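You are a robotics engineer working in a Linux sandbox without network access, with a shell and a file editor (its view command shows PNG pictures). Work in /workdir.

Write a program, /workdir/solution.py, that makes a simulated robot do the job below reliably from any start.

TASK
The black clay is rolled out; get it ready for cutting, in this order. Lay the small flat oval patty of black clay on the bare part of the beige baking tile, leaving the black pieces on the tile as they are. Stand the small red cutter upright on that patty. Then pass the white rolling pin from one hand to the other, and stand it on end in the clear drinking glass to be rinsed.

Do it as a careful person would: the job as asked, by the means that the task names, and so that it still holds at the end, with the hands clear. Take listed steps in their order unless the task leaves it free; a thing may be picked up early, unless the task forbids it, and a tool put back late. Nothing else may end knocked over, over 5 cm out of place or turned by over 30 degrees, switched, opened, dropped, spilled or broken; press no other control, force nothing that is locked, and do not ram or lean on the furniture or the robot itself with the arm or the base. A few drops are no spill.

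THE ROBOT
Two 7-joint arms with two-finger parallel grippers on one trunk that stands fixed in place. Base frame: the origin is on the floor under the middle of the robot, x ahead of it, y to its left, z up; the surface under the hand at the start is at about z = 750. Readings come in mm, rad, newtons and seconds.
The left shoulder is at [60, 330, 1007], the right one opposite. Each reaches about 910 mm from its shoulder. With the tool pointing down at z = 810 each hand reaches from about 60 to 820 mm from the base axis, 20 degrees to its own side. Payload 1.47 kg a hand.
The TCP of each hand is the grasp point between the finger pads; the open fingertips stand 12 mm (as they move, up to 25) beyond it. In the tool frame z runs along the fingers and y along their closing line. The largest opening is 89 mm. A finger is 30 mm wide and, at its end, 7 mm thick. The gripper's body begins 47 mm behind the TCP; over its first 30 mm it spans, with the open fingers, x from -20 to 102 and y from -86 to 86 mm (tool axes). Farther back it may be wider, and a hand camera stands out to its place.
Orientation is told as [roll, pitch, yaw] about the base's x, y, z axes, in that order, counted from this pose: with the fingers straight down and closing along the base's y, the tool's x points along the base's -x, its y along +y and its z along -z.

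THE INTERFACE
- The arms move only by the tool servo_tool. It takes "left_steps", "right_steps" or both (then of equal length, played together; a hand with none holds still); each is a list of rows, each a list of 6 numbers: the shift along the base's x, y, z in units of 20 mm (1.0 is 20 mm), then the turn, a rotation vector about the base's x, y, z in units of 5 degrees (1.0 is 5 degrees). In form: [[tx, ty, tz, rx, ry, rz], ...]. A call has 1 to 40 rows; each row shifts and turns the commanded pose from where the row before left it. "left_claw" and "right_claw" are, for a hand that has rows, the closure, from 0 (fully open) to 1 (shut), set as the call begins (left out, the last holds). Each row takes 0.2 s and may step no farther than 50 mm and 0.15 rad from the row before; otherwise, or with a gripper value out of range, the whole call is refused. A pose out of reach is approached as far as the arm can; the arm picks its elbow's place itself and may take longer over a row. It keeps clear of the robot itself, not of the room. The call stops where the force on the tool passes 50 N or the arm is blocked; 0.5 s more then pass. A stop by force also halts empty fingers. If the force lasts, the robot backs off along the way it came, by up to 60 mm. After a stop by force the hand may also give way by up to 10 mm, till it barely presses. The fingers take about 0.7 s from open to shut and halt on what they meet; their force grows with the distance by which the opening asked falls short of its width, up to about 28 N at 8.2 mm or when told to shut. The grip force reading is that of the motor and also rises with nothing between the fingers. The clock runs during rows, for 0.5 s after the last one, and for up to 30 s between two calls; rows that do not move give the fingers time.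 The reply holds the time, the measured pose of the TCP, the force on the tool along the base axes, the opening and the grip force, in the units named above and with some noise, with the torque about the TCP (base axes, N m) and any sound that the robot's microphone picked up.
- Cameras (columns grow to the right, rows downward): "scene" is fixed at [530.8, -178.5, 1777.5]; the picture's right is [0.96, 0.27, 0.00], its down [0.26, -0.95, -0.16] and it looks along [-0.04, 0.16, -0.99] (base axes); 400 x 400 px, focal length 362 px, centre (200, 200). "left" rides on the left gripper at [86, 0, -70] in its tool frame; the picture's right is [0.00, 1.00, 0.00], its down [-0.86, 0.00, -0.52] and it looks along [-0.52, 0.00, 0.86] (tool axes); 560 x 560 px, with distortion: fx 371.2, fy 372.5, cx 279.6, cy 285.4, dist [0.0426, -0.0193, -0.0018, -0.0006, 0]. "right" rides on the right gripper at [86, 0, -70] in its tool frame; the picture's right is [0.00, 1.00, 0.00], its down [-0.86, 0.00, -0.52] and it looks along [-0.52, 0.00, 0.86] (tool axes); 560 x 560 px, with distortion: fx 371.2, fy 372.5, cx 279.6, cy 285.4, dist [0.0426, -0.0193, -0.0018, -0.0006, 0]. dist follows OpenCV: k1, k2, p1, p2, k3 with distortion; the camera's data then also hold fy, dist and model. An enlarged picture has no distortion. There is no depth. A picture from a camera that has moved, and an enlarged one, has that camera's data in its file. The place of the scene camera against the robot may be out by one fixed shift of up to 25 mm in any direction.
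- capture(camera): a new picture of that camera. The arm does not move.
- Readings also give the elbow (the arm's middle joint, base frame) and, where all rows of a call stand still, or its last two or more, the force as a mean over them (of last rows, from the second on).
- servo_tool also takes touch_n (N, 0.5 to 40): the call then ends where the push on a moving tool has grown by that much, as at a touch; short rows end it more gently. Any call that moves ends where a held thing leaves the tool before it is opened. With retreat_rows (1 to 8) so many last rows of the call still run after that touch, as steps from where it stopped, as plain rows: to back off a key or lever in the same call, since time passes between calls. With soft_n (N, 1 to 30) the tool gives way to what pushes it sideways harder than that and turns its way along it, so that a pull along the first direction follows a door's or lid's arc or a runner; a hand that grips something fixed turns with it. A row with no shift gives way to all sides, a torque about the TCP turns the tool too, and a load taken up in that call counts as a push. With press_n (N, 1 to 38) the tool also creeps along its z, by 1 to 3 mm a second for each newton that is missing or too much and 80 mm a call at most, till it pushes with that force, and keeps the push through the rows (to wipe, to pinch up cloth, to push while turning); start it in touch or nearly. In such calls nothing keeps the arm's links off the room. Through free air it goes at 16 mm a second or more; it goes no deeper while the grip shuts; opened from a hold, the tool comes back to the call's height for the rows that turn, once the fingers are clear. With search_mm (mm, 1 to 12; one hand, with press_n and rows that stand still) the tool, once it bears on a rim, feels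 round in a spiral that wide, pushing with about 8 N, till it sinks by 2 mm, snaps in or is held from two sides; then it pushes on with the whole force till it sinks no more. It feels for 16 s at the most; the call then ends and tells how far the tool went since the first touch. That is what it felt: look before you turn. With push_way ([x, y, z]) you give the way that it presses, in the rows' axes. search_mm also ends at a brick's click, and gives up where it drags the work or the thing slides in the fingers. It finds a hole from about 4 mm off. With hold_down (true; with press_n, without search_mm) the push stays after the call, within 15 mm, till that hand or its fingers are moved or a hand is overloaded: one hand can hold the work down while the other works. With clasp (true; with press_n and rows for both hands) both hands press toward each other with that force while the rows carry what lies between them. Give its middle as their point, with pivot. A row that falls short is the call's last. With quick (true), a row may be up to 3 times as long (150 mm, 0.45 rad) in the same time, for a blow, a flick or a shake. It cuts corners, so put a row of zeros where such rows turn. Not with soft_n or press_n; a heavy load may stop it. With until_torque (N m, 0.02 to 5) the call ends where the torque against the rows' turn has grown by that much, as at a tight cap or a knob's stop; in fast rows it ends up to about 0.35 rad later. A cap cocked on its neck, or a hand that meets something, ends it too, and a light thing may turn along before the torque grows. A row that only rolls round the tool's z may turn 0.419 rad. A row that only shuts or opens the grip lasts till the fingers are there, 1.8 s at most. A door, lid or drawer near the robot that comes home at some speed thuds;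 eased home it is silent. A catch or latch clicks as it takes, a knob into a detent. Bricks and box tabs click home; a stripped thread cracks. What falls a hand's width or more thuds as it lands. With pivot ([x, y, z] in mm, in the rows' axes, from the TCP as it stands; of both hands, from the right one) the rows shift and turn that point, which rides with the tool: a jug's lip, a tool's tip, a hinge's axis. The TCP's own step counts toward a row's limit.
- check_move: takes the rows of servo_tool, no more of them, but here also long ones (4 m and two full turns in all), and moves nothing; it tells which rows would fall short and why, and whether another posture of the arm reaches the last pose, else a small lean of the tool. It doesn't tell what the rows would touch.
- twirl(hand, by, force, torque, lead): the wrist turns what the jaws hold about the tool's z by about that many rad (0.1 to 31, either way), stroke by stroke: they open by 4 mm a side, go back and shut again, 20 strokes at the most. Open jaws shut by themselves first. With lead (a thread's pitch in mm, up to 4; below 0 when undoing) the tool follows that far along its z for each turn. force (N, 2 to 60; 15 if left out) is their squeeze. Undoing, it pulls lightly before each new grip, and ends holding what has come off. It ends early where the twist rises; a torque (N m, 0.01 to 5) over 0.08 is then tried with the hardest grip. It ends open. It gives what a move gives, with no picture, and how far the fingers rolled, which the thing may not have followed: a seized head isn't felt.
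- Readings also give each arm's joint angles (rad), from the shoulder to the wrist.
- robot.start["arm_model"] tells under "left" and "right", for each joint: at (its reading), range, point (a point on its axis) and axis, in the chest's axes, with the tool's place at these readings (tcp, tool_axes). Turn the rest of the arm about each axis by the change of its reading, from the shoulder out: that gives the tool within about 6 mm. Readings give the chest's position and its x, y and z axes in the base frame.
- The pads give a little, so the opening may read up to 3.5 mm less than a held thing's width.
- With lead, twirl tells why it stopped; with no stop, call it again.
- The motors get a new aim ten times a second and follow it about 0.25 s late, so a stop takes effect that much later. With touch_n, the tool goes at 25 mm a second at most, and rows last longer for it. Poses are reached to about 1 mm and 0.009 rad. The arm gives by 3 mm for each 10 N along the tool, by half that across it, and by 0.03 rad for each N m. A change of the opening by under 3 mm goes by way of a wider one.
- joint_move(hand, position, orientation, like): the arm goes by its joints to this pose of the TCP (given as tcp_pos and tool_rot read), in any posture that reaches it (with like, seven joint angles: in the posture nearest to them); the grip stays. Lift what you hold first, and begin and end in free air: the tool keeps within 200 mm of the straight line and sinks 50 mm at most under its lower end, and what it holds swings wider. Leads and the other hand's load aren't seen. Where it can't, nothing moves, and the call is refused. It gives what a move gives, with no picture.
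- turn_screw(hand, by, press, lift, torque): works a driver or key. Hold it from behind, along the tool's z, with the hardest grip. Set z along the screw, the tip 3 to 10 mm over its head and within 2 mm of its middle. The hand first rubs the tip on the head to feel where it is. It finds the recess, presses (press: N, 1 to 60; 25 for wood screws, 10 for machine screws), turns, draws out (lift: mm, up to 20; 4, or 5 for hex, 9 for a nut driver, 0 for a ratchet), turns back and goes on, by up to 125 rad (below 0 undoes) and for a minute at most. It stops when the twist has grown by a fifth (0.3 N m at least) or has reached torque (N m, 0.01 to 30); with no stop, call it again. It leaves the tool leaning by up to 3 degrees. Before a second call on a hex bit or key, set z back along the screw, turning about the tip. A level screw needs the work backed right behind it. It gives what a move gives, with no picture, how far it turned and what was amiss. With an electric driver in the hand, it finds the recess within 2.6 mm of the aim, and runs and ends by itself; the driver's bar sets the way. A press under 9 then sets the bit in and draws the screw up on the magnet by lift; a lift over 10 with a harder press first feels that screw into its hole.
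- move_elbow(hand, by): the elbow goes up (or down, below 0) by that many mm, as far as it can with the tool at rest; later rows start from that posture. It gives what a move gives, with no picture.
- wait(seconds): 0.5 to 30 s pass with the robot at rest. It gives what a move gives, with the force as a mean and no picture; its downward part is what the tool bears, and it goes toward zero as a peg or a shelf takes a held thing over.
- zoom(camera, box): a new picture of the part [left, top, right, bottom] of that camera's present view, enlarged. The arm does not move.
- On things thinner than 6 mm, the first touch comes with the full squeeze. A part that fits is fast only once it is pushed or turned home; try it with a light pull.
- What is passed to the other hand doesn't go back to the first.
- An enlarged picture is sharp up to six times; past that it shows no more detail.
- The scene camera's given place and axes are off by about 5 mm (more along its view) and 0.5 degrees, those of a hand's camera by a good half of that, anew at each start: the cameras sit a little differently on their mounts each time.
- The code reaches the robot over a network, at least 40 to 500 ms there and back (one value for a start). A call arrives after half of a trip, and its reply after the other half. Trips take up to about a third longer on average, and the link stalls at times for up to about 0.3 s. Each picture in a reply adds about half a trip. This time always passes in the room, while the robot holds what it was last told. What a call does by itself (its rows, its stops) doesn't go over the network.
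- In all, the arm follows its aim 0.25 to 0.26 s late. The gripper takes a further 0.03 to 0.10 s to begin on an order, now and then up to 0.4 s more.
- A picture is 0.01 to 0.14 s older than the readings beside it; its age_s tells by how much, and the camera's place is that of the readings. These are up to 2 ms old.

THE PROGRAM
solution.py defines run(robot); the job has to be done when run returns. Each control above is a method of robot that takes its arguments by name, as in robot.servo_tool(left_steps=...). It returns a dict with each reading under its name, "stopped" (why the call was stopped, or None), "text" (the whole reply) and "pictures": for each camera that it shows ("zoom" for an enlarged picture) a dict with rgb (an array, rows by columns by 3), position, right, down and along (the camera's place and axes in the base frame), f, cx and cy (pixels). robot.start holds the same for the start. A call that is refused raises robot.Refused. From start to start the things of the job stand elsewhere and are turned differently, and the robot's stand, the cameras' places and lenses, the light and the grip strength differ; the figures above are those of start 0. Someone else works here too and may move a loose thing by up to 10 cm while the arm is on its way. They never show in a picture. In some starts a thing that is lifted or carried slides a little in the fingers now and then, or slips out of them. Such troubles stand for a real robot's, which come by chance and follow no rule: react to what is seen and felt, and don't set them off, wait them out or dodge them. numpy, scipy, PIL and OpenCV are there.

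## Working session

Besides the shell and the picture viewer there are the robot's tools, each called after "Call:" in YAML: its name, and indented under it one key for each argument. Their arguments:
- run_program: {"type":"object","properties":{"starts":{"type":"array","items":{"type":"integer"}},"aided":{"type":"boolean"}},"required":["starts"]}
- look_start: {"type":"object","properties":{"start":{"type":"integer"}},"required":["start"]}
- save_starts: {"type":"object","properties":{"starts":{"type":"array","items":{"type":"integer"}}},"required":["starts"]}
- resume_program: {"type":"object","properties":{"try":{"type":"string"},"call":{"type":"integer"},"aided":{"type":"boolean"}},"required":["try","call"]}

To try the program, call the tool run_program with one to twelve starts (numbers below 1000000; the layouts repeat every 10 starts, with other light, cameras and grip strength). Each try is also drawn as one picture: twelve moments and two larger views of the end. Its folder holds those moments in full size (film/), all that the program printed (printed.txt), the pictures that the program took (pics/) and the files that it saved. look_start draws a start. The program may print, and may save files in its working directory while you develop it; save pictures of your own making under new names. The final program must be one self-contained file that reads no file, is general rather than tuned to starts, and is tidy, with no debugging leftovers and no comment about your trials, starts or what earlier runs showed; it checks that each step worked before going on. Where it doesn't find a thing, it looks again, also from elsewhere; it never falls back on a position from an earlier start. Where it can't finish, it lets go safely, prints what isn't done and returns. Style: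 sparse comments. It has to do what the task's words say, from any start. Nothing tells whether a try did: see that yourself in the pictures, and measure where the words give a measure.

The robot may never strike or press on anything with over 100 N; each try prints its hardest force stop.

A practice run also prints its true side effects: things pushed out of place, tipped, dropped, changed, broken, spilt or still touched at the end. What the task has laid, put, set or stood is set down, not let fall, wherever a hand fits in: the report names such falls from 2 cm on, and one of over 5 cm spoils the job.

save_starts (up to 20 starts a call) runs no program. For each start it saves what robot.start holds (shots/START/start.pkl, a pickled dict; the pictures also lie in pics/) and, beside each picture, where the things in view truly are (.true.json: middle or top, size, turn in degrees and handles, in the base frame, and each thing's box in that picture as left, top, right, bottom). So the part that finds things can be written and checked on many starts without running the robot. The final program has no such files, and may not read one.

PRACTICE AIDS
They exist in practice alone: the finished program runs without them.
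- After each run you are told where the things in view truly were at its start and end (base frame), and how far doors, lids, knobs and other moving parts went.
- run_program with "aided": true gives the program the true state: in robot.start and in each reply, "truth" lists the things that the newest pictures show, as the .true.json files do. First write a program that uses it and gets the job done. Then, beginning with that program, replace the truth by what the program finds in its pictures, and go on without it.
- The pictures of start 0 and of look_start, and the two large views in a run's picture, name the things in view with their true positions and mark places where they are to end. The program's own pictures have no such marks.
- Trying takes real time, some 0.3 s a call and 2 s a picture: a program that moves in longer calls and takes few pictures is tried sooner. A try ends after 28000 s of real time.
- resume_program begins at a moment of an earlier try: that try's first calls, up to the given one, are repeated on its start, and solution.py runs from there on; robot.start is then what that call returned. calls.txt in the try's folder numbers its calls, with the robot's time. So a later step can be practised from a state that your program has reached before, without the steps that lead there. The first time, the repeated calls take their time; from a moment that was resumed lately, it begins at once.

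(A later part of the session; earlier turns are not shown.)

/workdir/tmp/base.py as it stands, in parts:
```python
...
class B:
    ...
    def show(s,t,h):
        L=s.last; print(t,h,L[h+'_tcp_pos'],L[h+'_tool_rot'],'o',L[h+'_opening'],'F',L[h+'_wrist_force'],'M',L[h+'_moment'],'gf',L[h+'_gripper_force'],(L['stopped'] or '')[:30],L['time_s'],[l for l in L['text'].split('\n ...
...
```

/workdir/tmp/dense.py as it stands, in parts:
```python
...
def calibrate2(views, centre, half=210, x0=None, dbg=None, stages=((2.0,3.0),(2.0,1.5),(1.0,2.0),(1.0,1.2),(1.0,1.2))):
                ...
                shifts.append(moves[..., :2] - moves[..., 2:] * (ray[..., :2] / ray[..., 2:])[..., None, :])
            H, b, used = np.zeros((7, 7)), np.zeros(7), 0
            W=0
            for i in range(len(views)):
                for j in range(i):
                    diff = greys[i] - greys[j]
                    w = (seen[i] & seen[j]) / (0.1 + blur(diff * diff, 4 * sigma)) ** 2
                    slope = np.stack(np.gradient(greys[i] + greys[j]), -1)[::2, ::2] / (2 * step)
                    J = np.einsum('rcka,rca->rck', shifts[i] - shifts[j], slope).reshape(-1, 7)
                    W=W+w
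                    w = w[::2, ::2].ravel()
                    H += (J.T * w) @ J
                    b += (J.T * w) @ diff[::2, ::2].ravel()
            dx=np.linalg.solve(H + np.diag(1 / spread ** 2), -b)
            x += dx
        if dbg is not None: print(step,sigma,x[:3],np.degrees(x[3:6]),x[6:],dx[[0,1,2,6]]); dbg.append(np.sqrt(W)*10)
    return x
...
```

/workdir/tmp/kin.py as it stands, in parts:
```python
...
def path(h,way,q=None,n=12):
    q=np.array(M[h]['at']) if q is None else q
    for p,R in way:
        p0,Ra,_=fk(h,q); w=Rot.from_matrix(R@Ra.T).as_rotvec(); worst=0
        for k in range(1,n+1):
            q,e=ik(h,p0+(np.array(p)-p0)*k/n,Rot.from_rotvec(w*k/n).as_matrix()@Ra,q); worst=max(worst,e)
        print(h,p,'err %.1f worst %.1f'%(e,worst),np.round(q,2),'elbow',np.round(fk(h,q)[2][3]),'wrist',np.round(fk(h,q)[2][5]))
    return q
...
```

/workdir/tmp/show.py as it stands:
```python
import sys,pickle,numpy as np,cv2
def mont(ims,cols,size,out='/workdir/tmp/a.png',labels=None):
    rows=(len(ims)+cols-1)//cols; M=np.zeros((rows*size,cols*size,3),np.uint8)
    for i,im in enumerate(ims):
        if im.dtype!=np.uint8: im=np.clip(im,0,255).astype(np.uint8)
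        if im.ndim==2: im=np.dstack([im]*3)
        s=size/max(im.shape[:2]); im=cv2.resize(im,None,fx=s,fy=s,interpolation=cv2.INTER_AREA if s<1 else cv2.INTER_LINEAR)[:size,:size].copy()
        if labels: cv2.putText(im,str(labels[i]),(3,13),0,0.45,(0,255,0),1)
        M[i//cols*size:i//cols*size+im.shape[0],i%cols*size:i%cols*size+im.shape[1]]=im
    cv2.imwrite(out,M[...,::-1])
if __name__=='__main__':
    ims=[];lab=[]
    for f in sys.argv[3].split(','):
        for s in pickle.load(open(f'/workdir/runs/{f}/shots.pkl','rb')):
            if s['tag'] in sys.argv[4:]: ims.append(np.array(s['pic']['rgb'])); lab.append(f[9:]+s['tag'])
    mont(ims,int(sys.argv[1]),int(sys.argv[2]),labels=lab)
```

```bash
mkdir -p /workdir/src; cd /workdir/src; cat > a_see.py <<'E'
"""Lay the clay patty on the tile, stand the red cutter on it, and put the rolling pin in the glass.

Lengths are in mm and angles in degrees. All places come from the two hand cameras.
"""
from collections import namedtuple

import cv2
import numpy as np
from scipy import ndimage
from scipy.optimize import least_squares
from scipy.spatial.transform import Rotation

# Sizes of the things.
TILE_HEIGHT = 6.0
PATTY_LENGTH, PATTY_WIDTH, PATTY_HEIGHT = 42.0, 19.5, 6.5
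CUTTER_HEIGHT, CUTTER_RADIUS = 13.0, 6.75
PIN_LENGTH, PIN_RADIUS = 225.0, 14.0
GLASS_HEIGHT, GLASS_RADIUS, GLASS_FLOOR = 91.0, 38.5, 12.0

# The robot.
FULL_OPENING = 89.0
TOOL_DOWN = np.diag([-1.0, 1.0, -1.0])
CAMERA = np.array([86.0, 0.0, -70.0])
CAMERA_AXES = np.array([[0, 1, 0], [-0.8565, 0, -0.5162], [-0.5162, 0, 0.8565]]).T
UP = np.array([0.0, 0.0, 1.0])

Thing = namedtuple('Thing', 'centre heading')
Cutter = namedtuple('Cutter', 'centre axes misfit')


def turn(order, angles):
    return Rotation.from_euler(order, angles, degrees=True).as_matrix()


def tool_axes(angles):
    """Yaw 180 has the camera on the far side; a negative tilt swings the fingers toward the camera's side."""
    return turn('ZY', [angles[0], -angles[1]]) @ TOOL_DOWN


def level(heading):
    return np.array([np.cos(np.radians(heading)), np.sin(np.radians(heading)), 0.0])


def heading_of(vector):
    return float(np.degrees(np.arctan2(vector[1], vector[0])))


def at_height(point, z):
    return np.array([point[0], point[1], z], float)


def apart(a, b):
    return float(np.hypot(a[0] - b[0], a[1] - b[1]))


def skew(a, b):
    """The angle between two undirected lines."""
    return abs((a - b + 90) % 180 - 90)


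def fingertip(opening):
    return float(np.interp(opening, [0, 18, 31, 44, 62, 89], [24.8, 25.3, 25.1, 23.8, 20.5, 12.5]))


def blur(image, sigma):
    return cv2.GaussianBlur(np.float32(image), (0, 0), sigma)


def disc(diameter):
    size = int(diameter) | 1
    return cv2.getStructuringElement(cv2.MORPH_ELLIPSE, (size, size))


def shade(image):
    return np.log(image.mean(-1) + 12)


def warmth(image):
    return np.log((image[..., 0] + 12) / (image[..., 2] + 12))


def redness(image):
    r, g, b = np.moveaxis(np.log(image + 6), -1, 0)
    return (r + 0.5 * b - 1.5 * g) * ((b - g < 0.3 * (r - g) + 0.08) & (b - g > -0.22 - 0.15 * (r - g)))


# ---------------------------------------------------------------- pictures

class View:
    """A picture of a hand camera. The mount is its error: shift and turn in the camera's axes."""

    def __init__(self, picture, tcp, opening, mount):
        self.rgb = np.float32(picture['rgb'])
        self.lens = np.array([[picture['f'], 0, picture['cx'] - 0.5],
                              [0, picture.get('fy', picture['f']), picture['cy'] - 0.5], [0, 0, 1]])
        self.dist = np.array(picture.get('dist', np.zeros(5)), float)
        self.tool = Rotation.from_matrix(
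            np.array([picture['right'], picture['down'], picture['along']]).T @ CAMERA_AXES.T).as_matrix()
        self.tcp, self.opening = np.array(tcp, float), opening
        self.remount(mount)

    def remount(self, mount):
        self.pos = self.tcp + self.tool @ (CAMERA + CAMERA_AXES @ mount[:3])
        self.rot = self.tool @ CAMERA_AXES @ Rotation.from_rotvec(mount[3:]).as_matrix()

    def project(self, points):
        c = (points - self.pos) @ self.rot
        x, y = (np.clip(c[..., i] / np.maximum(c[..., 2], 1e-3), -1.2, 1.2) for i in (0, 1))
        k1, k2, p1, p2, k3 = self.dist
        r2 = x * x + y * y
        gain = 1 + r2 * (k1 + r2 * (k2 + r2 * k3))
        bent = np.stack([x * gain + 2 * p1 * x * y + p2 * (r2 + 2 * x * x),
                         y * gain + 2 * p2 * x * y + p1 * (r2 + 2 * y * y)], -1)
        return bent * np.diag(self.lens)[:2] + self.lens[:2, 2]

    def on_plane(self, pixels, point, normal=UP):
        flat = cv2.undistortPoints(np.array(pixels, float).reshape(-1, 1, 2), self.lens, self.dist)[:, 0]
        rays = np.c_[flat, np.ones(len(flat))] @ self.rot.T
        return self.pos + rays * ((point - self.pos) @ normal / (rays @ normal))[:, None]

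    def uncovered(self):
        """The pixels that the hand's own fingers leave free."""
        mask = np.zeros(self.rgb.shape[:2], np.uint8)
        mask[2:-2, 2:-2] = 1
        half, tip = self.opening / 2, fingertip(self.opening) + 2
        finger = ((half - 2, tip), (half + 11, tip), (half - 2, -40), (half + 22, -40))
        link = ((half + 3, tip - 40), (half + 22, tip - 40), (half + 32, -44), (max(half - 22, 0), -44))
        for outline in (finger, link):
            for side in (-1, 1):
                corners = np.array([(x, side * y, z) for x in (-18, 18) for y, z in outline])
                pixels = self.project(self.tcp + corners @ self.tool.T)
                cv2.fillConvexPoly(mask, cv2.convexHull(np.int32(pixels)), 0)
        return mask

    def sample(self, points):
        """Colours at a 2-D array of points in space, and which of the points are in sight."""
        u, v = np.moveaxis(np.float32(self.project(points)), -1, 0)
        colours = cv2.remap(self.rgb, u, v, cv2.INTER_LINEAR, borderMode=cv2.BORDER_REPLICATE)
        return colours, cv2.remap(self.uncovered(), u, v, cv2.INTER_NEAREST) > 0


class Grid:
    """A square of points in space, level unless other axes are given. Its cells are (row, column)."""

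    def __init__(self, centre, half, step, axes=((1, 0, 0), (0, 1, 0))):
        self.centre, self.step, self.axes = np.array(centre, float), step, np.array(axes, float)
        self.middle = int(half / step)
        self.points = self.place(np.moveaxis(np.indices((2 * self.middle + 1,) * 2), 0, -1))

    def place(self, cells):
        return self.centre + (np.array(cells, float) - self.middle) * self.step @ self.axes

    def peak(self, score):
        cell = np.unravel_index(np.argmax(score), score.shape)
        return self.place(cell), float(score[cell])


def table_pixels(image, seen):
    """The pixels of the commonest bright colour."""
    logs = np.log(image + 12)
    green = logs[..., 1] - (logs[..., 0] + logs[..., 2]) / 2
    light, warm = shade(image), warmth(image)
    mask = seen & (light > np.percentile(light[seen], 70) - 0.6)
    return mask & (np.abs(warm - np.median(warm[mask])) < 0.2) & (np.abs(green - np.median(green[mask])) < 0.06)


def calibrate(views, centre, height_known):
    """The mount error and the table height with which the table's grain coincides in all views."""
    state = np.r_[np.zeros(6), centre[2]]
    spread = np.array([3, 3, 3, 0.005, 0.005, 0.005, 1e-4 if height_known else 10])
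    for step, sigma in [(2, 3)] * 4 + [(2, 1.5)] * 4 + [(1, 2)] * 3 + [(1, 1.2)] * 6:
        grid = Grid(at_height(centre, state[6]), 210, step)
        grains, masks, shifts = [], [], []
        for view in views:
            view.remount(state[:6])
            image, seen = view.sample(grid.points)
            grain = blur(shade(image), sigma) - blur(shade(image), 2.5 * sigma)
            grains.append(grain / np.sqrt(blur(grain ** 2, 4 * sigma) + 0.004 ** 2))
            masks.append(ndimage.minimum_filter(table_pixels(blur(image, sigma), seen), int(4 * sigma) + 1))
            rays = grid.points[::2, ::2] - view.pos
            moves = np.stack(np.broadcast_arrays(*view.rot.T, *[np.cross(a, rays) for a in view.rot.T], -UP), -2)
            shifts.append(moves[..., :2] - moves[..., 2:] * (rays[..., :2] / rays[..., 2:])[..., None, :])
        normal, pull = np.diag(spread ** -2.0), np.zeros(7)
        for i in range(len(views)):
            for j in range(i):
                diff = grains[i] - grains[j]
                weight = ((masks[i] & masks[j]) / (0.1 + blur(diff ** 2, 4 * sigma)) ** 2)[::2, ::2].ravel()
                slope = np.stack(np.gradient(grains[i] + grains[j]), -1)[::2, ::2] / (2 * step)
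                jacobian = np.einsum('rcka,rca->rck', shifts[j] - shifts[i], slope).reshape(-1, 7)
                normal += (jacobian.T * weight) @ jacobian
                pull -= (jacobian.T * weight) @ diff[::2, ::2].ravel()
        state += np.linalg.solve(normal, pull)
    tint = np.median([np.median(warmth(view.sample(grid.points)[0])[mask]) for view, mask in zip(views, masks)])
    return state[:6], float(state[6]), float(tint)


# ---------------------------------------------------------------- finders

def blobs(mask, seen, grid):
    """Centre, heading, length, width and area of each blob that is wholly in sight."""
    labels, _ = ndimage.label(mask)
    cut = set(labels[~ndimage.binary_erosion(seen, iterations=2)].tolist())
    for label, cells in ndimage.value_indices(labels, ignore_value=0).items():
        if label not in cut and len(cells[0]) > 12:
            points = grid.place(np.transpose(cells))
            spread, axes = np.linalg.eigh(np.cov(points[:, :2].T))
            width, length = 4 * np.sqrt(np.abs(spread))
            yield points.mean(0), heading_of(axes[:, 1]), length, width, len(points) * grid.step ** 2


def find_patty(view, near, reach):
    """A dark oval of the patty's size, sought at the height of near."""
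    grid = Grid(near, reach + 40, 0.4 if reach < 60 else 0.8)
    image, seen = view.sample(grid.points)
    light = blur(shade(image), 0.8)
    size = int(30 / grid.step) | 1
    around = cv2.morphologyEx(light, cv2.MORPH_CLOSE, np.ones((size, size), np.uint8))
    dark = ndimage.binary_fill_holes(seen & ((light < around - 0.5) | (redness(image) > 0.33)))
    dark = cv2.morphologyEx(np.uint8(dark), cv2.MORPH_OPEN, disc(8 / grid.step))
    found = [(abs(length - PATTY_LENGTH) + abs(width - PATTY_WIDTH), Thing(centre, heading))
             for centre, heading, length, width, area in blobs(dark, seen, grid)
             if 34 < length < 53 and 14 < width < 28 and length > 1.5 * width and area > 0.72 * length * width]
    return min(found, key=lambda f: f[0])[1] if found else None


def find_bare_tile(view, near, reach, tint):
    """The middle and radius of the widest plain pale patch that has black pieces beside it."""
    grid = Grid(near, reach + 80, 1.0)
    image, seen = view.sample(grid.points)
    image = cv2.medianBlur(image, 5)
    light = blur(shade(image), 1)
    plain = (np.hypot(*np.gradient(light)) < 0.025) & (warmth(blur(image, 2)) < tint - 0.14)
    plain &= seen & (light > np.percentile(light[seen], 80) - 0.5)
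    specks, _ = ndimage.label(~plain)
    plain |= (np.bincount(specks.ravel()) < 50)[specks]
    room = ndimage.distance_transform_edt(np.pad(plain, 1))[1:-1, 1:-1]
    black = seen & (cv2.morphologyEx(light, cv2.MORPH_BLACKHAT, np.ones((21, 21), np.uint8)) > 0.6)
    room *= cv2.boxFilter(np.float32(black), -1, (151, 151), normalize=False) > 400
    spot, radius = grid.peak(blur(room, 4))
    return (spot, radius) if radius > 27 else None


def find_red_spot(view, near, reach):
    """The red blob of the cutter's size."""
    grid = Grid(near, reach + 30, 0.6)
    image, seen = view.sample(grid.points)
    red = cv2.morphologyEx(np.uint8(redness(image) > 0.28), cv2.MORPH_CLOSE, disc(5))
    found = [(abs(area - 160), centre) for centre, _, length, width, area
             in blobs(ndimage.binary_fill_holes(red), seen, grid) if 55 < area < 360 and length < 30 and width > 6]
    return min(found, key=lambda f: f[0])[1] if found else None


ROUND = np.array([level(a)[:2] for a in np.arange(0, 360, 7.5)])


def cutter_parts():
    """Flange, tapered tube and the two ears, each a convex set of points about the cutter's middle."""
    def rings(*pairs):
        return np.vstack([np.c_[radius * ROUND, np.full(len(ROUND), z)] for z, radius in pairs])
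    ear = np.array([(x, side * y, z) for x, y in ((5.5, 1.6), (9.1, 1.1)) for side in (-1, 1) for z in (4.9, 6.5)])
    return [rings((6.5, CUTTER_RADIUS), (4.8, CUTTER_RADIUS)), rings((4.8, 5.9), (-3.8, 5.5), (-6.5, 4.5)),
            ear, ear * [-1, -1, 1]]


CUTTER_PARTS = cutter_parts()


def red_outline(view):
    red = ndimage.binary_fill_holes(redness(blur(view.rgb, 1.2)) > 0.33)
    red = cv2.morphologyEx(np.uint8(red), cv2.MORPH_OPEN, np.ones((5, 5), np.uint8))
    outlines = cv2.findContours(red, cv2.RETR_EXTERNAL, cv2.CHAIN_APPROX_NONE)[0]
    best = max(outlines, key=cv2.contourArea, default=None)
    if best is None or cv2.contourArea(best) < 3000:
        return None
    return np.array(best[::max(1, len(best) // 200), 0], float)


def fit_cutter(view, outline, centre, axes, spread):
    """Fit the cutter's silhouette to an outline. The spread is that of the guess: shift, and turn in its own axes."""
    reach = outline @ ROUND.T
    mm_per_pixel = (centre - view.pos) @ view.rot[:, 2] / view.lens[0, 0]

    def pose(x):
        return centre + x[:3], axes @ Rotation.from_rotvec(x[3:], degrees=True).as_matrix()

    def gaps(x):
        middle, rot = pose(x)
        beyond = [(reach - (view.project(middle + part @ rot.T) @ ROUND.T).max(0)).max(1) for part in CUTTER_PARTS]
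        return np.r_[(np.min(beyond, 0) + 0.5) * mm_per_pixel, 0.1 * x / spread]

    fit = least_squares(gaps, np.zeros(6), x_scale=[1, 1, 1, 10, 10, 10], loss='soft_l1', f_scale=0.1, max_nfev=40)
    return Cutter(*pose(fit.x), float(np.abs(fit.fun[:-6]).mean()))


def find_cutter(view, height):
    """The pose of the cutter in an enlarged picture: standing, lying or upside down, with its middle near that height."""
    outline = red_outline(view)
    if outline is None:
        return None
    centre = view.on_plane([outline.mean(0)], height * UP)[0]

    def best_of(guesses, spread):
        return min((fit_cutter(view, outline, centre, turn('ZYZ', g), np.array(spread)) for g in guesses),
                   key=lambda c: c.misfit)

    best = best_of([(0, 0, spin) for spin in range(0, 180, 30)], [5, 5, 1, 2, 2, 90])
    if best.misfit > 0.17:
        lying = best_of([(h, 90, spin) for h in range(0, 360, 45) for spin in (60, 120)], [5, 5, 1, 20, 20, 60])
        inverted = best_of([(0, 180, spin) for spin in range(0, 180, 45)], [5, 5, 1, 2, 2, 90])
        best = min(best, lying, inverted, key=lambda c: c.misfit)
    return best if best.misfit < 0.45 else None


def find_held_cutter(view, expected):
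    """The pose of the cutter between the fingers. The pads mirror its red, so the outline near them is left out."""
    outline = red_outline(view)
    if outline is None:
        return None
    ahead, across, along = view.tool.T
    spots = view.on_plane(outline, expected.centre - 3.5 * along, along) - expected.centre
    outline = outline[np.abs(spots @ across) < np.where(spots @ ahead > 3, 3.2, 5.2)]
    if len(outline) < 25:
        return None
    starts = [expected.centre + shift * along for shift in (0, -3, 3)]
    best = min((fit_cutter(view, outline, start, expected.axes, np.array([2, 2, 3, 6, 6, 30])) for start in starts),
               key=lambda c: c.misfit)
    return best if best.misfit < 0.3 else None


def find_bar(view, centre, reach, tint, angles, axes=((1, 0, 0), (0, 1, 0)), step=2.0):
    """The best white bar of the pin's size in a plane: middle, angle, direction and the length of it that shows."""
    def across(image, size, shift=0):
        return np.roll(cv2.blur(image, (int(size / step) | 1, 3)), int(round(shift / step)), 1)

    best = None
    for angle in angles:
        turned = turn('z', -angle)[:2, :2] @ np.array(axes, float)
        grid = Grid(centre, reach + PIN_LENGTH / 2 + 10, step, turned)
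        image, seen = view.sample(grid.points)
        white = np.clip((tint - warmth(image) - 0.08) / 0.27, 0, 1) * np.clip((image.mean(2) - 45) / 30, 0, 1)
        white, seen = np.float32(white * seen), np.float32(seen)
        flank = np.maximum(*[across(white, 6, side * (PIN_RADIUS + 5)) for side in (-1, 1)])
        core = np.minimum(*[across(white, 10, side * 6) for side in (-1, 1)])
        votes = np.minimum(core - 0.75 * flank - 0.22, 0.45) / 0.45 * (across(seen, 22) > 0.99)
        votes += 0.1 * (across(white, 27) - flank)
        score = cv2.boxFilter(votes, -1, (1, int(PIN_LENGTH / step) | 1), normalize=False, borderType=cv2.BORDER_CONSTANT)
        away = np.linalg.norm(grid.points - centre, axis=-1)
        middle, shown = grid.peak(np.where(away <= reach, step * blur(score, 0.7) - 0.02 * away, -1e3))
        if best is None or shown > best[3]:
            best = middle, angle, turned[0], shown
    return best


def find_pin(view, near, reach, tint, heading=None):
    """The lying pin. With a heading it is only followed from there, and a part of it in sight will do."""
    if heading is None:
        near, heading, _, _ = find_bar(view, near, reach, tint, range(0, 180, 5), step=3.0)
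        least = 140
    else:
        near, heading, _, _ = find_bar(view, near, reach, tint, heading + np.arange(-12, 13, 3))
        least = 70
    centre, heading, _, shown = find_bar(view, near, 10, tint, heading + np.arange(-3, 3.1, 1), step=1.0)
    return Thing(centre, heading) if shown > least else None


def find_rim(views, near, reach):
    """The middle of the glass's rim, a thin dark ring at the height of near in all views, and its clearness."""
    grid = Grid(near, reach + 55, 1.0)
    span = np.hypot(*(np.indices((101, 101)) - 50))
    rim, inner, outer = (np.float32(np.exp(-(span - GLASS_RADIUS - d) ** 2 / 2)) for d in (0, -5, 5))
    rim, inner, outer = rim / rim.sum(), inner / inner.sum(), outer / outer.sum()
    total, weight = 0, 0
    for view in views:
        image, seen = view.sample(grid.points)
        line = cv2.morphologyEx(blur(shade(image), 0.7), cv2.MORPH_BLACKHAT, disc(9))
        seen = np.float32(ndimage.binary_erosion(seen, iterations=3))
        line = np.minimum(line / 0.25, 1) * seen
        total += cv2.filter2D(line, -1, rim - (inner + outer) / 2)
        weight += cv2.filter2D(seen, -1, rim)
    return grid.peak(total / np.maximum(weight, 0.35 + 0.5 * (len(views) - 1)))
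E
cd ../tmp; cat > data.py <<'E'
import pickle,numpy as np,sys,os
sys.path.insert(0,'/workdir/src')
from a_see import *
np.set_printoptions(precision=1,suppress=True,linewidth=200)
M=pickle.load(open('/workdir/tmp/m3.pkl','rb')) if os.path.exists('/workdir/tmp/m3.pkl') else {}
def load(s,*tags):
    out=[]
    for x in pickle.load(open(f'/workdir/runs/010_start{s}/shots.pkl','rb')):
        if x['tag'] in tags:
            p=x['pic']; R=np.array([p['right'],p['down'],p['along']]).T@CAMERA_AXES.T
            m,z,t=M.get((s,x['hand']),(np.zeros(6),750,0))
            v=View(p,p['position']-R@CAMERA,x['o'],m); v.T=x['T']; v.tag=x['tag']; v.tint=t; v.z=z; out.append(v)
    return out
if __name__=='__main__':
    for s in range(10,20):
        a=M[s,'right']=calibrate(load(s,'survey'),[520,-220,750],False); b=M[s,'left']=calibrate(load(s,'lsurvey'),[720,200,a[1]],True)
        print(s,a[0][:3],np.degrees(a[0][3:]),np.round(a[1:],2).tolist(),b[0][:3],np.degrees(b[0][3:]),np.round(b[1:],2).tolist())
    pickle.dump(M,open('/workdir/tmp/m3.pkl','wb'))
E
time python3 data.py
```

```text
10 [2.8 0.3 0.5] [ 0.2 -0.   0.1] [750.17, 0.24] [-1.2 -1.5  0.6] [-0.5  0.1 -0.1] [750.17, 0.4]
11 [-1.  -1.4 -1.7] [-0.  -0.1  0.2] [750.37, 0.16] [1.6 0.9 1. ] [-0.2  0.   0.1] [750.37, 0.37]
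12 [-1.8 -0.6 -1. ] [-0.2 -0.2  0.2] [750.65, 0.11] [ 0.8 -2.3  0.6] [-0.1  0.   0.2] [750.65, 0.25]
13 [0.  1.9 2.4] [ 0.2 -0.  -0. ] [750.35, 0.33] [-0.5 -3.1 -2.5] [-0.2  0.  -0.1] [750.35, 0.45]
14 [-1.1 -0.3  3.2] [-0.3  0.3 -0.6] [751.1, 0.27] [-1.4  0.4  2.6] [0.  0.1 0.1] [751.1, 0.42]
15 [2.6 0.2 0.7] [-0.1  0.1 -0.1] [750.58, 0.14] [-1.2 -1.4 -0.3] [-0.2  0.   0. ] [750.58, 0.3]
16 [-0.3 -0.7 -0.2] [ 0.  -0.  -0.1] [750.65, 0.3] [ 0.2 -5.5 -1.2] [-0.3  0.2 -0. ] [750.65, 0.36]
17 [-1.3 -1.  -0.8] [-0.1  0.3 -0.3] [750.19, 0.13] [-0.7 -1.3 -1.8] [0.1 0.2 0.1] [750.2, 0.34]
18 [-0.6  4.8  3.6] [-0.3  0.2 -0.3] [750.69, 0.18] [-2.  -0.2  1.5] [-0.  -0.1 -0.1] [750.68, 0.37]
19 [1.2 0.1 0.9] [ 0.3 -0.2  0.2] [750.26, 0.29] [-0.3  0.5  1.4] [-0.2  0.2  0.2] [750.26, 0.43]
real	0m41.175s
user	0m41.106s
sys	0m1.158s
```

```bash
cd /workdir/tmp; cat > t_find.py <<'E'
from data import *
import time
c=lambda T,n:np.array(T[n]['centre'],float)
f=lambda a:'-' if a is None else ('%.1f,%.1f'%tuple(a[:2]))
what=sys.argv[1]
for s in range(10,20):
    V=load(s,'survey','patty','pattyz','tile','patty2','cutter0','cutter','patty3','cutteron','cutteronz','pinhigh','pinlow'); T0=V[4].T; out=[]; t=time.time()
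    for v in V:
        T=v.T if v.tag!='survey' else T0; wide=v.tag=='survey'
        if what=='patty' and (wide or v.tag[:5] in('patty',) or v.tag[:8]=='cutteron'):
            P=c(T,'black clay patty'); r=find_patty(v,at_height([500,-220] if wide else P+5,v.z+3.2+6*(P[2]>756)),300 if wide else 50)
            out.append('-' if r is None else f(r.centre-P)+'/%.0f'%(r.heading%180))
        if what=='tile' and (wide or v.tag=='tile'):
            P=np.array(T['baking tile']['top']); r=find_bare_tile(v,at_height([500,-220] if wide else P,v.z+6),250 if wide else 60,v.tint)
            out.append('-' if r is None else f(r[0]-P)+'/%.0f'%r[1])
        if what=='red' and (wide or v.tag in('cutter0','cutter','cutteron')):
            P=c(T,'red dot cutter'); r=find_red_spot(v,at_height([500,-220] if wide else P,P[2]+2),300 if wide else 100)
            out.append('-' if r is None else f(r-P))
        if what=='pin' and (wide or v.tag[:3]=='pin'):
            P=c(T,'rolling pin'); y=T['rolling pin']['yaw']; r=find_pin(v,at_height([500,-220] if wide else P+6,v.z+14),250 if wide else 40,v.tint,None if wide else y+5)
            out.append('-' if r is None else f(r.centre-P)+'/%.0f'%((r.heading-y+90)%180-90))
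    print(s,*out,'(%.1fs)'%(time.time()-t))
E
for w in patty tile red pin; do echo $w; python3 t_find.py $w; done
```

```text
patty
10 185.2,174.6/87 0.0,0.1/10 0.0,-0.1/11 -0.1,-0.7/9 0.7,-0.5/8 (0.5s)
11 -0.8,-1.5/10 221.4,7.3/38 -0.9,-1.4/10 -90.4,-27.9/33 -0.1,-1.7/8 -0.6,-1.3/9 -0.4,-1.3/10 -0.8,-0.7/10 -0.5,-0.9/10 -0.6,-0.7/10 -0.5,-0.9/10 (0.5s)
12 0.3,-0.6/9 0.1,-0.5/10 -0.1,-0.5/11 194.2,63.1/123 185.2,51.9/85 (0.4s)
13 0.2,-0.5/10 -0.1,-0.1/10 -0.3,-0.5/11 0.1,-0.9/11 0.3,-0.7/8 0.0,0.1/10 0.6,-0.1/10 0.9,0.3/11 0.8,0.5/11 0.9,0.5/11 0.7,0.5/11 (0.5s)
14 184.3,173.6/88 0.5,-2.2/10 0.5,-2.2/11 -8.0,-47.4/96 1.3,-2.9/7 (0.4s)
15 -89.4,20.3/28 -1.0,-0.9/10 -1.5,-1.4/12 -1.1,-2.2/11 -0.4,-1.6/9 -0.8,-1.1/10 -0.7,-1.1/10 -1.2,-1.0/10 -1.0,-1.1/10 -1.0,-1.2/10 -1.0,-1.3/10 (0.5s)
16 0.7,0.2/9 0.5,0.3/10 0.2,-0.1/10 0.5,-0.4/9 1.3,-0.3/7 (0.4s)
17 -1.0,0.5/10 -1.2,0.4/10 -1.2,0.2/11 -1.4,0.0/12 -0.4,-0.1/9 -0.9,0.2/10 -0.9,0.8/10 -0.3,0.8/10 -0.4,0.7/10 -0.5,0.7/10 -0.4,0.7/10 (0.5s)
18 0.4,-1.4/10 0.3,-1.1/11 0.0,-1.3/11 0.3,-2.1/10 0.9,-1.5/8 -27.9,-71.6/2 0.5,-0.9/10 0.0,-0.7/11 -0.0,-0.6/11 1.0,-0.7/11 - (0.5s)
19 0.3,-0.3/10 0.3,-0.1/11 -26.2,175.4/108 192.1,180.1/81 1.1,-0.7/8 0.6,-0.8/9 0.6,-0.8/9 0.9,-0.3/10 1.1,-0.2/10 0.8,-0.6/10 0.8,-0.6/9 (0.5s)
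tile
10 2.0,-4.0/53 3.0,-4.0/52 28.0,-5.0/30 2.0,-3.0/53 2.0,-4.0/53 (0.3s)
11 - - - - - - (0.3s)
12 - - - - - (0.3s)
13 2.0,-3.0/52 4.0,-3.0/54 16.0,-2.0/41 2.0,-4.0/53 23.0,-22.0/33 10.0,5.0/45 (0.3s)
14 3.0,-3.0/50 3.0,-6.0/52 - 2.0,-7.0/52 - (0.3s)
15 - - - - - - (0.3s)
16 3.0,-5.0/51 4.0,-5.0/52 - 3.0,-4.0/53 -3.0,-29.0/30 (0.3s)
17 - - - - - - (0.3s)
18 - - - - - - (0.3s)
19 - - - - - - (0.3s)
red
10 -1.0,0.0 -0.2,-0.4 0.6,0.2 -0.4,2.1 -1.5,0.4 (0.7s)
11 -0.8,-1.7 0.1,-2.1 0.5,-1.6 -0.2,0.0 -1.2,-1.2 -1.1,-0.3 -0.6,1.0 -1.7,-0.6 (0.6s)
12 -1.3,-0.9 -0.2,-1.7 0.6,-0.8 -0.7,1.3 -1.8,-0.6 (0.6s)
13 -0.3,0.6 0.9,0.2 1.4,0.9 0.7,2.0 -0.7,1.3 -0.0,0.9 0.9,1.8 -1.1,-0.0 (0.6s)
14 -1.1,-1.0 -0.1,-1.5 0.9,-0.4 -0.5,1.3 -2.0,-0.5 (0.6s)
15 -0.9,-0.8 0.3,-1.1 0.6,-0.5 -0.2,0.5 -1.2,-0.0 -1.5,-0.3 -1.0,1.0 -2.5,-0.6 (0.6s)
16 -1.0,0.3 -0.0,-0.3 0.6,0.8 -0.3,2.1 -1.3,0.6 (0.6s)
17 -0.7,0.9 0.3,-0.1 0.6,0.7 -0.0,2.7 -1.0,0.9 -1.7,1.4 -0.3,2.4 -2.7,1.1 (0.6s)
18 -0.2,-1.0 0.8,-1.4 1.5,-1.0 0.6,0.7 -0.9,-0.7 -0.2,-0.0 0.8,1.0 -1.0,-1.1 (0.7s)
19 0.3,-0.9 1.4,-1.4 1.8,-0.9 1.2,0.9 0.1,-0.6 0.0,0.7 0.3,1.4 -1.0,-0.9 (0.6s)
pin
10 0.0,-1.0/0 0.0,-1.0/0 - -1.0,4.0/0 - (1.5s)
11 - - - - - -3.0,1.0/0 -14.0,1.0/0 (1.4s)
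12 - - - - - (1.2s)
13 -0.4,0.7/0 -2.5,-0.1/0 - -5.3,2.2/0 - (1.2s)
14 0.0,-1.0/1 1.0,-1.1/0 - -1.0,2.0/1 - (1.2s)
15 - - - - - -6.3,0.6/0 -15.3,1.1/0 (1.3s)
16 -0.7,1.8/0 1.2,0.7/0 - -2.6,3.0/0 -0.7,1.8/-1 (1.1s)
17 - - - - - -1.0,3.1/0 -0.9,14.1/0 (1.4s)
18 - - - - - -4.8,0.6/1 -15.8,1.3/1 (1.4s)
19 - - - - - -0.1,2.1/0 1.1,13.1/0 (1.5s)
```

```bash
cd /workdir/src; python3 - <<'E'
s=open('a_see.py').read()
s=s.replace('''    tint = np.median([np.median(warmth(view.sample(grid.points)[0])[mask]) for view, mask in zip(views, masks)])
    return state[:6], float(state[6]), float(tint)
''','''    grained = masks[0] & masks[1] & (blur(grains[0] * grains[1], 5) > 0.4)
    tints = np.concatenate([warmth(view.sample(grid.points)[0])[grained & mask] for view, mask in zip(views, masks)])
    return state[:6], float(state[6]), float(np.median(tints))
''')
a=s.index("def blobs("); b=s.index("def find_bare_tile")
s=s[:a]+'''def blobs(mask, seen, grid):
    """Cells, centre, heading, length, width and area of each blob that is wholly in sight."""
    labels, _ = ndimage.label(mask)
    cut = set(labels[~ndimage.binary_erosion(seen, iterations=2)].tolist())
    for label, cells in ndimage.value_indices(labels, ignore_value=0).items():
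        if label not in cut and len(cells[0]) > 12:
            points = grid.place(np.transpose(cells))
            spread, axes = np.linalg.eigh(np.cov(points[:, :2].T))
            width, length = 4 * np.sqrt(np.abs(spread))
            yield Blob(cells, points.mean(0), heading_of(axes[:, 1]), length, width, len(points) * grid.step ** 2)


def find_patty(view, near, reach):
    """A black oval of the patty's size on a bright ground, sought at the height of near. The cutter may be on it."""
    grid = Grid(near, reach + 40, 0.4 if reach < 60 else 0.8)
    image, seen = view.sample(grid.points)
    light, red = blur(shade(image), 0.8), redness(image) > 0.33
    size = int(30 / grid.step) | 1
    ground = cv2.morphologyEx(light, cv2.MORPH_CLOSE, np.ones((size, size), np.uint8))
    dark = ndimage.binary_fill_holes(seen & ((light < ground - 0.55) | red))
    dark = cv2.morphologyEx(np.uint8(dark), cv2.MORPH_OPEN, disc(8 / grid.step))
    found = []
    for blob in blobs(dark, seen, grid):
        if 35 < blob.length < 54 and 15 < blob.width < 28 and blob.length > 1.5 * blob.width:
            local = (grid.points - blob.centre) @ turn('z', blob.heading)
            oval = np.hypot(2 * local[..., 0] / blob.length, 2 * local[..., 1] / blob.width)
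            inside, around = (oval < 0.8) & ~red, (oval > 1.2) & (oval < 1.5) & seen
            if inside.any() and around.any():
                contrast = np.percentile(light[around], 25) - np.percentile(light[inside], 70)
                if contrast > 0.4 and (oval[blob.cells] < 1.05).mean() > 0.94 and warmth(image[inside].mean(0)) > -0.3:
                    found.append((contrast - 0.04 * abs(blob.length - PATTY_LENGTH), Thing(blob.centre, blob.heading)))
    return max(found, key=lambda f: f[0])[1] if found else None


'''+s[b:]
s=s.replace('''    found = [(abs(area - 160), centre) for centre, _, length, width, area
             in blobs(ndimage.binary_fill_holes(red), seen, grid) if 55 < area < 360 and length < 30 and width > 6]
    return min(found, key=lambda f: f[0])[1] if found else None''','''    found = [b for b in blobs(ndimage.binary_fill_holes(red), seen, grid)
             if 55 < b.area < 360 and b.length < 30 and b.width > 6]
    return min(found, key=lambda b: abs(b.area - 160)).centre if found else None''')
s=s.replace("Cutter = namedtuple","Blob = namedtuple('Blob', 'cells centre heading length width area')\nCutter = namedtuple")
open('a_see.py','w').write(s)
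E
cd ../tmp; python3 data.py | grep -o '\[750[^]]*\]' | tr '\n' ' '; for w in patty tile pin; do echo $w; python3 t_find.py $w; done
```

```text
[750.17, 0.27] [750.17, 0.39] [750.37, 0.2] [750.37, 0.37] [750.65, 0.14] [750.65, 0.26] [750.35, 0.34] [750.35, 0.45] [750.58, 0.17] [750.58, 0.3] [750.65, 0.31] [750.65, 0.36] [750.19, 0.15] [750.2, 0.34] [750.69, 0.19] [750.68, 0.38] [750.26, 0.32] [750.26, 0.43] patty
10 0.2,-0.3/9 0.1,0.1/11 0.1,-0.0/11 159.6,225.1/147 0.6,-0.5/8 (0.6s)
11 -0.8,-1.5/11 -0.8,-1.4/10 -1.0,-1.5/10 -1.0,-2.1/11 -0.1,-1.6/9 -0.6,-1.2/9 -0.5,-1.3/9 -0.9,-0.7/10 -0.6,-0.9/10 -0.6,-0.6/10 -0.5,-0.9/10 (0.7s)
12 0.3,-0.6/9 0.1,-0.5/10 -0.1,-0.4/11 0.0,-0.9/9 0.9,-0.7/8 (0.6s)
13 0.1,-0.5/10 -0.0,-0.2/10 -0.3,-0.4/11 0.0,-0.9/10 0.3,-0.7/8 0.0,0.2/10 0.6,-0.0/10 0.8,0.4/11 0.7,0.5/11 0.8,0.6/11 0.7,0.6/11 (0.8s)
14 0.8,-2.6/10 0.5,-2.2/10 0.5,-2.2/11 0.6,-3.0/9 1.3,-2.8/7 (0.6s)
15 -0.8,-1.2/10 -1.0,-0.9/10 -1.4,-1.3/12 -1.1,-2.2/11 -0.4,-1.6/9 -0.8,-1.0/10 -0.7,-1.1/10 -1.2,-1.0/10 -1.0,-1.0/10 -1.0,-1.2/10 -1.0,-1.3/10 (0.7s)
16 0.7,0.2/9 0.4,0.4/10 0.3,0.0/10 0.5,-0.3/10 1.4,-0.2/7 (0.6s)
17 -1.0,0.5/10 -1.2,0.4/11 -1.2,0.2/11 -1.4,0.1/12 -0.4,-0.1/9 -0.9,0.3/10 -0.9,0.8/10 -0.3,0.8/10 -0.5,0.8/10 -0.5,0.8/10 -0.5,0.7/10 (0.8s)
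18 0.6,-1.4/10 0.4,-1.1/11 0.2,-1.3/11 0.3,-2.0/10 0.9,-1.5/9 0.4,-1.0/10 0.4,-0.9/10 0.0,-0.6/11 -0.1,-0.5/11 1.0,-0.6/11 - (0.7s)
19 0.4,-0.3/10 0.3,-0.1/10 0.1,-0.2/10 0.2,-0.8/11 1.0,-0.6/9 0.5,-0.7/9 0.6,-0.8/9 0.9,-0.3/10 1.0,-0.1/10 0.7,-0.5/10 0.8,-0.6/9 (0.7s)
tile
10 2.0,-4.0/53 3.0,-4.0/52 31.0,-5.0/31 2.0,-4.0/53 2.0,-4.0/53 (0.3s)
11 2.0,-5.0/52 2.0,-5.0/52 2.0,-6.0/52 1.0,-6.0/53 3.0,-4.0/52 1.0,11.0/40 (0.3s)
12 3.0,-3.0/52 4.0,-4.0/52 - 2.0,-5.0/53 3.0,-6.0/52 (0.3s)
13 2.0,-3.0/52 4.0,-3.0/54 16.0,3.0/41 3.0,-4.0/53 23.0,-22.0/33 10.0,5.0/45 (0.3s)
14 3.0,-3.0/50 3.0,-6.0/52 - 2.0,-7.0/52 - (0.3s)
15 2.0,-4.0/52 3.0,-4.0/52 2.0,-6.0/52 1.0,-6.0/52 2.0,-6.0/52 -12.0,20.0/28 (0.3s)
16 3.0,-5.0/51 4.0,-5.0/52 - 3.0,-4.0/53 -3.0,-29.0/30 (0.3s)
17 2.0,-1.0/52 2.0,-2.0/53 2.0,-3.0/53 1.0,-3.0/53 2.0,-3.0/53 9.0,6.0/46 (0.3s)
18 3.0,-3.0/52 3.0,-4.0/52 13.0,-5.0/42 2.0,-5.0/53 2.0,-9.0/50 7.0,6.0/43 (0.3s)
19 4.0,-3.0/53 4.0,-4.0/53 4.0,-5.0/53 3.0,-5.0/53 4.0,-5.0/53 11.0,3.0/46 (0.3s)
pin
10 0.0,-1.0/0 0.0,-1.0/0 1.0,1.0/1 -1.0,4.0/0 - (1.4s)
11 -1.0,-1.0/0 - 5.0,-2.0/0 1.0,1.0/0 - -3.0,1.0/0 -15.0,-0.0/0 (1.3s)
12 -1.0,-2.0/0 0.0,-2.0/0 - -1.0,2.0/0 - (1.3s)
13 -0.4,0.7/0 -2.5,-0.1/0 - -5.3,2.2/0 - (1.3s)
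14 0.0,-1.0/1 1.0,-1.1/0 - -1.0,2.0/1 - (1.3s)
15 -2.0,0.0/0 - - - -2.9,-0.1/-1 -5.3,0.6/0 -16.3,1.1/0 (1.5s)
16 -0.7,1.8/0 1.2,0.7/0 - -2.6,3.0/0 -0.7,1.8/-1 (1.3s)
17 -1.0,0.0/0 - - 0.0,5.0/0 - -1.1,2.1/0 -0.9,14.1/0 (1.5s)
18 -1.0,-1.0/1 -2.0,-1.1/1 - -2.0,-0.0/1 - -4.8,0.6/1 -15.8,0.3/1 (1.4s)
19 0.0,-2.0/0 - - 1.0,3.0/0 - -0.1,1.1/0 1.1,13.1/0 (1.4s)
```

```bash
cd /workdir/tmp; sed -i 's/warmth(blur(image, 2)) < tint - 0.14/warmth(blur(image, 2)) < tint - 0.1/' ../src/a_see.py; python3 t_find.py tile | awk '{print $1,$2,$7}' | tr '\n' ';'; cat > t3.py <<'E'
from data import *
import time
c=lambda T,n:np.array(T[n]['centre'],float)
f=lambda a:'-' if a is None else ('%.1f,%.1f'%tuple(a[:2]))
print('\nbar')
for s in range(10,20):
    V=load(s,'survey'); P=c(V[4].T,'rolling pin'); out=[]
    for v in V:
        m,h,_,sc=find_bar(v,at_height([500,-220],764),250,v.tint,range(0,180,5),step=3.); m,h,_,s2=find_bar(v,m,10,v.tint,h+np.arange(-3,3.1,1),step=1.)
        out.append('%s%.0f'%('' if apart(m,P)<60 else 'X',s2))
    for v in load(s,'hand0','hand1'):
        P=c(v.T,'rolling pin'); m,h,d,sc=find_bar(v,P+[3,3,8],40,v.tint,range(-12,13,2),axes=(UP,level(60)),step=1.); out.append(f'{v.tag} {m-P} {h} {sc:.0f}')
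    print(s,*out)
print('rim')
for s in range(10,20):
    V=load(s,'lsurvey'); G=c(V[3].T,'rinse glass'); z=V[0].z+GLASS_HEIGHT; out=[]
    for vs in [V]+[[v] for v in V+load(s,'glass','glass2','end')]:
        p,sc=find_rim(vs,at_height([720,200],z),260); out.append((f(p-G) if apart(p,G)<15 else 'X')+'/%.2f'%sc)
    print(s,*out)
print('cutter')
for s in (11,13,15,17,18,19):
    out=[]; t=time.time()
    for v in load(s,'cutter0z','cutterz','cutterlow','cutteronz'):
        P=c(v.T,'red dot cutter'); k=find_cutter(v,v.z+6.5+13*(P[2]>762)); out.append(f"{k.centre-P} t{np.degrees(np.arccos(k.axes[2,2])):.0f} {heading_of(k.axes[:,0])%180:.0f} {k.misfit:.2f}" if k else '-')
    print(s,*out,'%.1f'%(time.time()-t))
E
python3 t3.py
```

```text
10 2.0,-4.0/53 (0.3s);11 2.0,-5.0/53 10.0,2.0/46;12 3.0,-3.0/52 (0.3s);13 2.0,-3.0/52 10.0,5.0/45;14 3.0,-3.0/50 (0.3s);15 2.0,-4.0/52 10.0,2.0/45;16 3.0,-5.0/51 (0.3s);17 2.0,-1.0/53 9.0,5.0/46;18 3.0,-5.0/53 7.0,6.0/43;19 4.0,-3.0/53 11.0,3.0/46;
bar
10 197 216 153 201 135
11 168 98 165 147 127 hand0 [ 7.4 10.6  4.5] -10 45 hand1 [ 1.5  0.4 47. ] 0 79
12 171 185 120 169 110
13 183 188 108 164 131
14 201 194 115 174 133
15 149 129 109 130 156 hand0 [ 3.  3. 23.] -4 22 hand1 [22.7 37.1 14.9] -10 85
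16 193 166 109 172 177
17 171 90 133 142 134 hand0 [ 1.  -0.5  6.1] 2 40 hand1 [ 1.  -0.5 47. ] 0 118
18 159 146 68 141 81 hand0 [ 0.4 -1.6 47.5] 4 33 hand1 [ 0.7 -1.  47.2] 2 98
19 179 92 140 148 140 hand0 [ 0.  -2.2  6. ] 0 55 hand1 [ 0.7 -1.  47.2] 2 88
rim
10 -1.0,2.0/0.76 -1.0,3.0/0.68 -1.0,2.0/0.82 -1.0,2.0/0.80 -1.0,2.0/0.75
11 0.0,1.0/0.79 0.0,1.0/0.79 0.0,1.0/0.85 0.0,2.0/0.79 0.0,0.0/0.78 0.0,1.0/0.73 0.0,1.0/0.44 0.0,1.0/0.67
12 -1.0,1.0/0.77 -1.0,1.0/0.71 -1.0,1.0/0.81 -1.0,1.0/0.79 -1.0,0.0/0.83
13 -2.0,0.0/0.76 -2.0,0.0/0.77 -3.0,0.0/0.83 -2.0,0.0/0.77 -2.0,-1.0/0.73
14 -1.0,1.0/0.76 -1.0,2.0/0.74 -1.0,1.0/0.78 -1.0,2.0/0.79 -1.0,0.0/0.77
15 1.0,1.0/0.78 1.0,2.0/0.85 0.0,2.0/0.81 1.0,1.0/0.79 0.0,0.0/0.79 1.0,2.0/0.69 1.0,1.0/0.48 2.0,1.0/0.70
16 0.0,-2.0/0.69 0.0,-2.0/0.67 -1.0,-2.0/0.81 0.0,-2.0/0.69 -1.0,-2.0/0.40
17 1.0,0.0/0.80 1.0,0.0/0.86 1.0,0.0/0.78 0.0,0.0/0.79 0.0,0.0/0.74 1.0,1.0/0.83 0.0,0.0/0.47 1.0,0.0/0.87
18 -2.0,1.0/0.79 -2.0,1.0/0.73 -2.0,1.0/0.82 -2.0,1.0/0.81 -2.0,1.0/0.78 -2.0,1.0/0.79 -2.0,1.0/0.46 -1.0,1.0/0.73
19 -2.0,2.0/0.78 -2.0,3.0/0.84 -2.0,1.0/0.79 -2.0,1.0/0.79 -2.0,1.0/0.79 -1.0,2.0/0.80 -1.0,1.0/0.40 -1.0,1.0/0.67
cutter
11 [-0.1  0.3  4.6] t17 68 0.07 [-0.7 -1.3  1.8] t1 71 0.06 [-0.3 -1.2  0.9] t1 71 0.13 [2.  0.  4.9] t0 171 0.07 1.1
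13 [1.2 1.1 6.4] t17 69 0.06 [ 0.9 -1.   3. ] t1 71 0.05 [ 0.9 -0.5  1.8] t0 71 0.04 [3.6 0.8 7. ] t5 170 0.08 1.1
15 [-1.5 -1.7  5.2] t11 72 0.06 [-1.2 -1.4  2.1] t1 71 0.05 [-0.8 -1.   1.2] t1 71 0.06 [ 1.6 -0.3  5.7] t1 171 0.08 1.0
17 [-0.7 -0.2  6. ] t7 72 0.07 [-0.4 -0.4  2.7] t2 71 0.05 [-0.3 -0.3  1.9] t2 72 0.11 [2.1 2.  6.6] t6 171 0.07 1.0
18 [-0.6 -1.   5. ] t14 72 0.07 [ 0.4 -0.5  1.4] t6 71 0.29 [ 0.6 -0.4  0.6] t1 71 0.09 [ 3.  -0.3  5.9] t0 171 0.10 2.2
19 [ 0.2 -1.1  5.1] t12 72 0.07 [ 0.3 -0.7  1.7] t1 71 0.04 [ 0.6 -0.4  0.6] t1 71 0.06 [ 3.1 -0.2  5.3] t1 171 0.08 1.0
```

```bash
cd /workdir/tmp; cat > t2.py <<'E'
from data import *
import show
ims=[]
for s in (11,15,17,18,19):
    v=load(s,'hand0')[0]; P=np.array(v.T['rolling pin']['centre'],float)
    g=Grid(P+[0,0,20],150,0.8,(-UP,-level(60))); a,m=v.sample(g.points); ims.append(a*m[...,None])
for s in (11,15,17,18,19): ims.append(load(s,'pinup')[0].rgb)
show.mont(ims,5,280)
E
python3 t2.py
```

```text
(no output)
```

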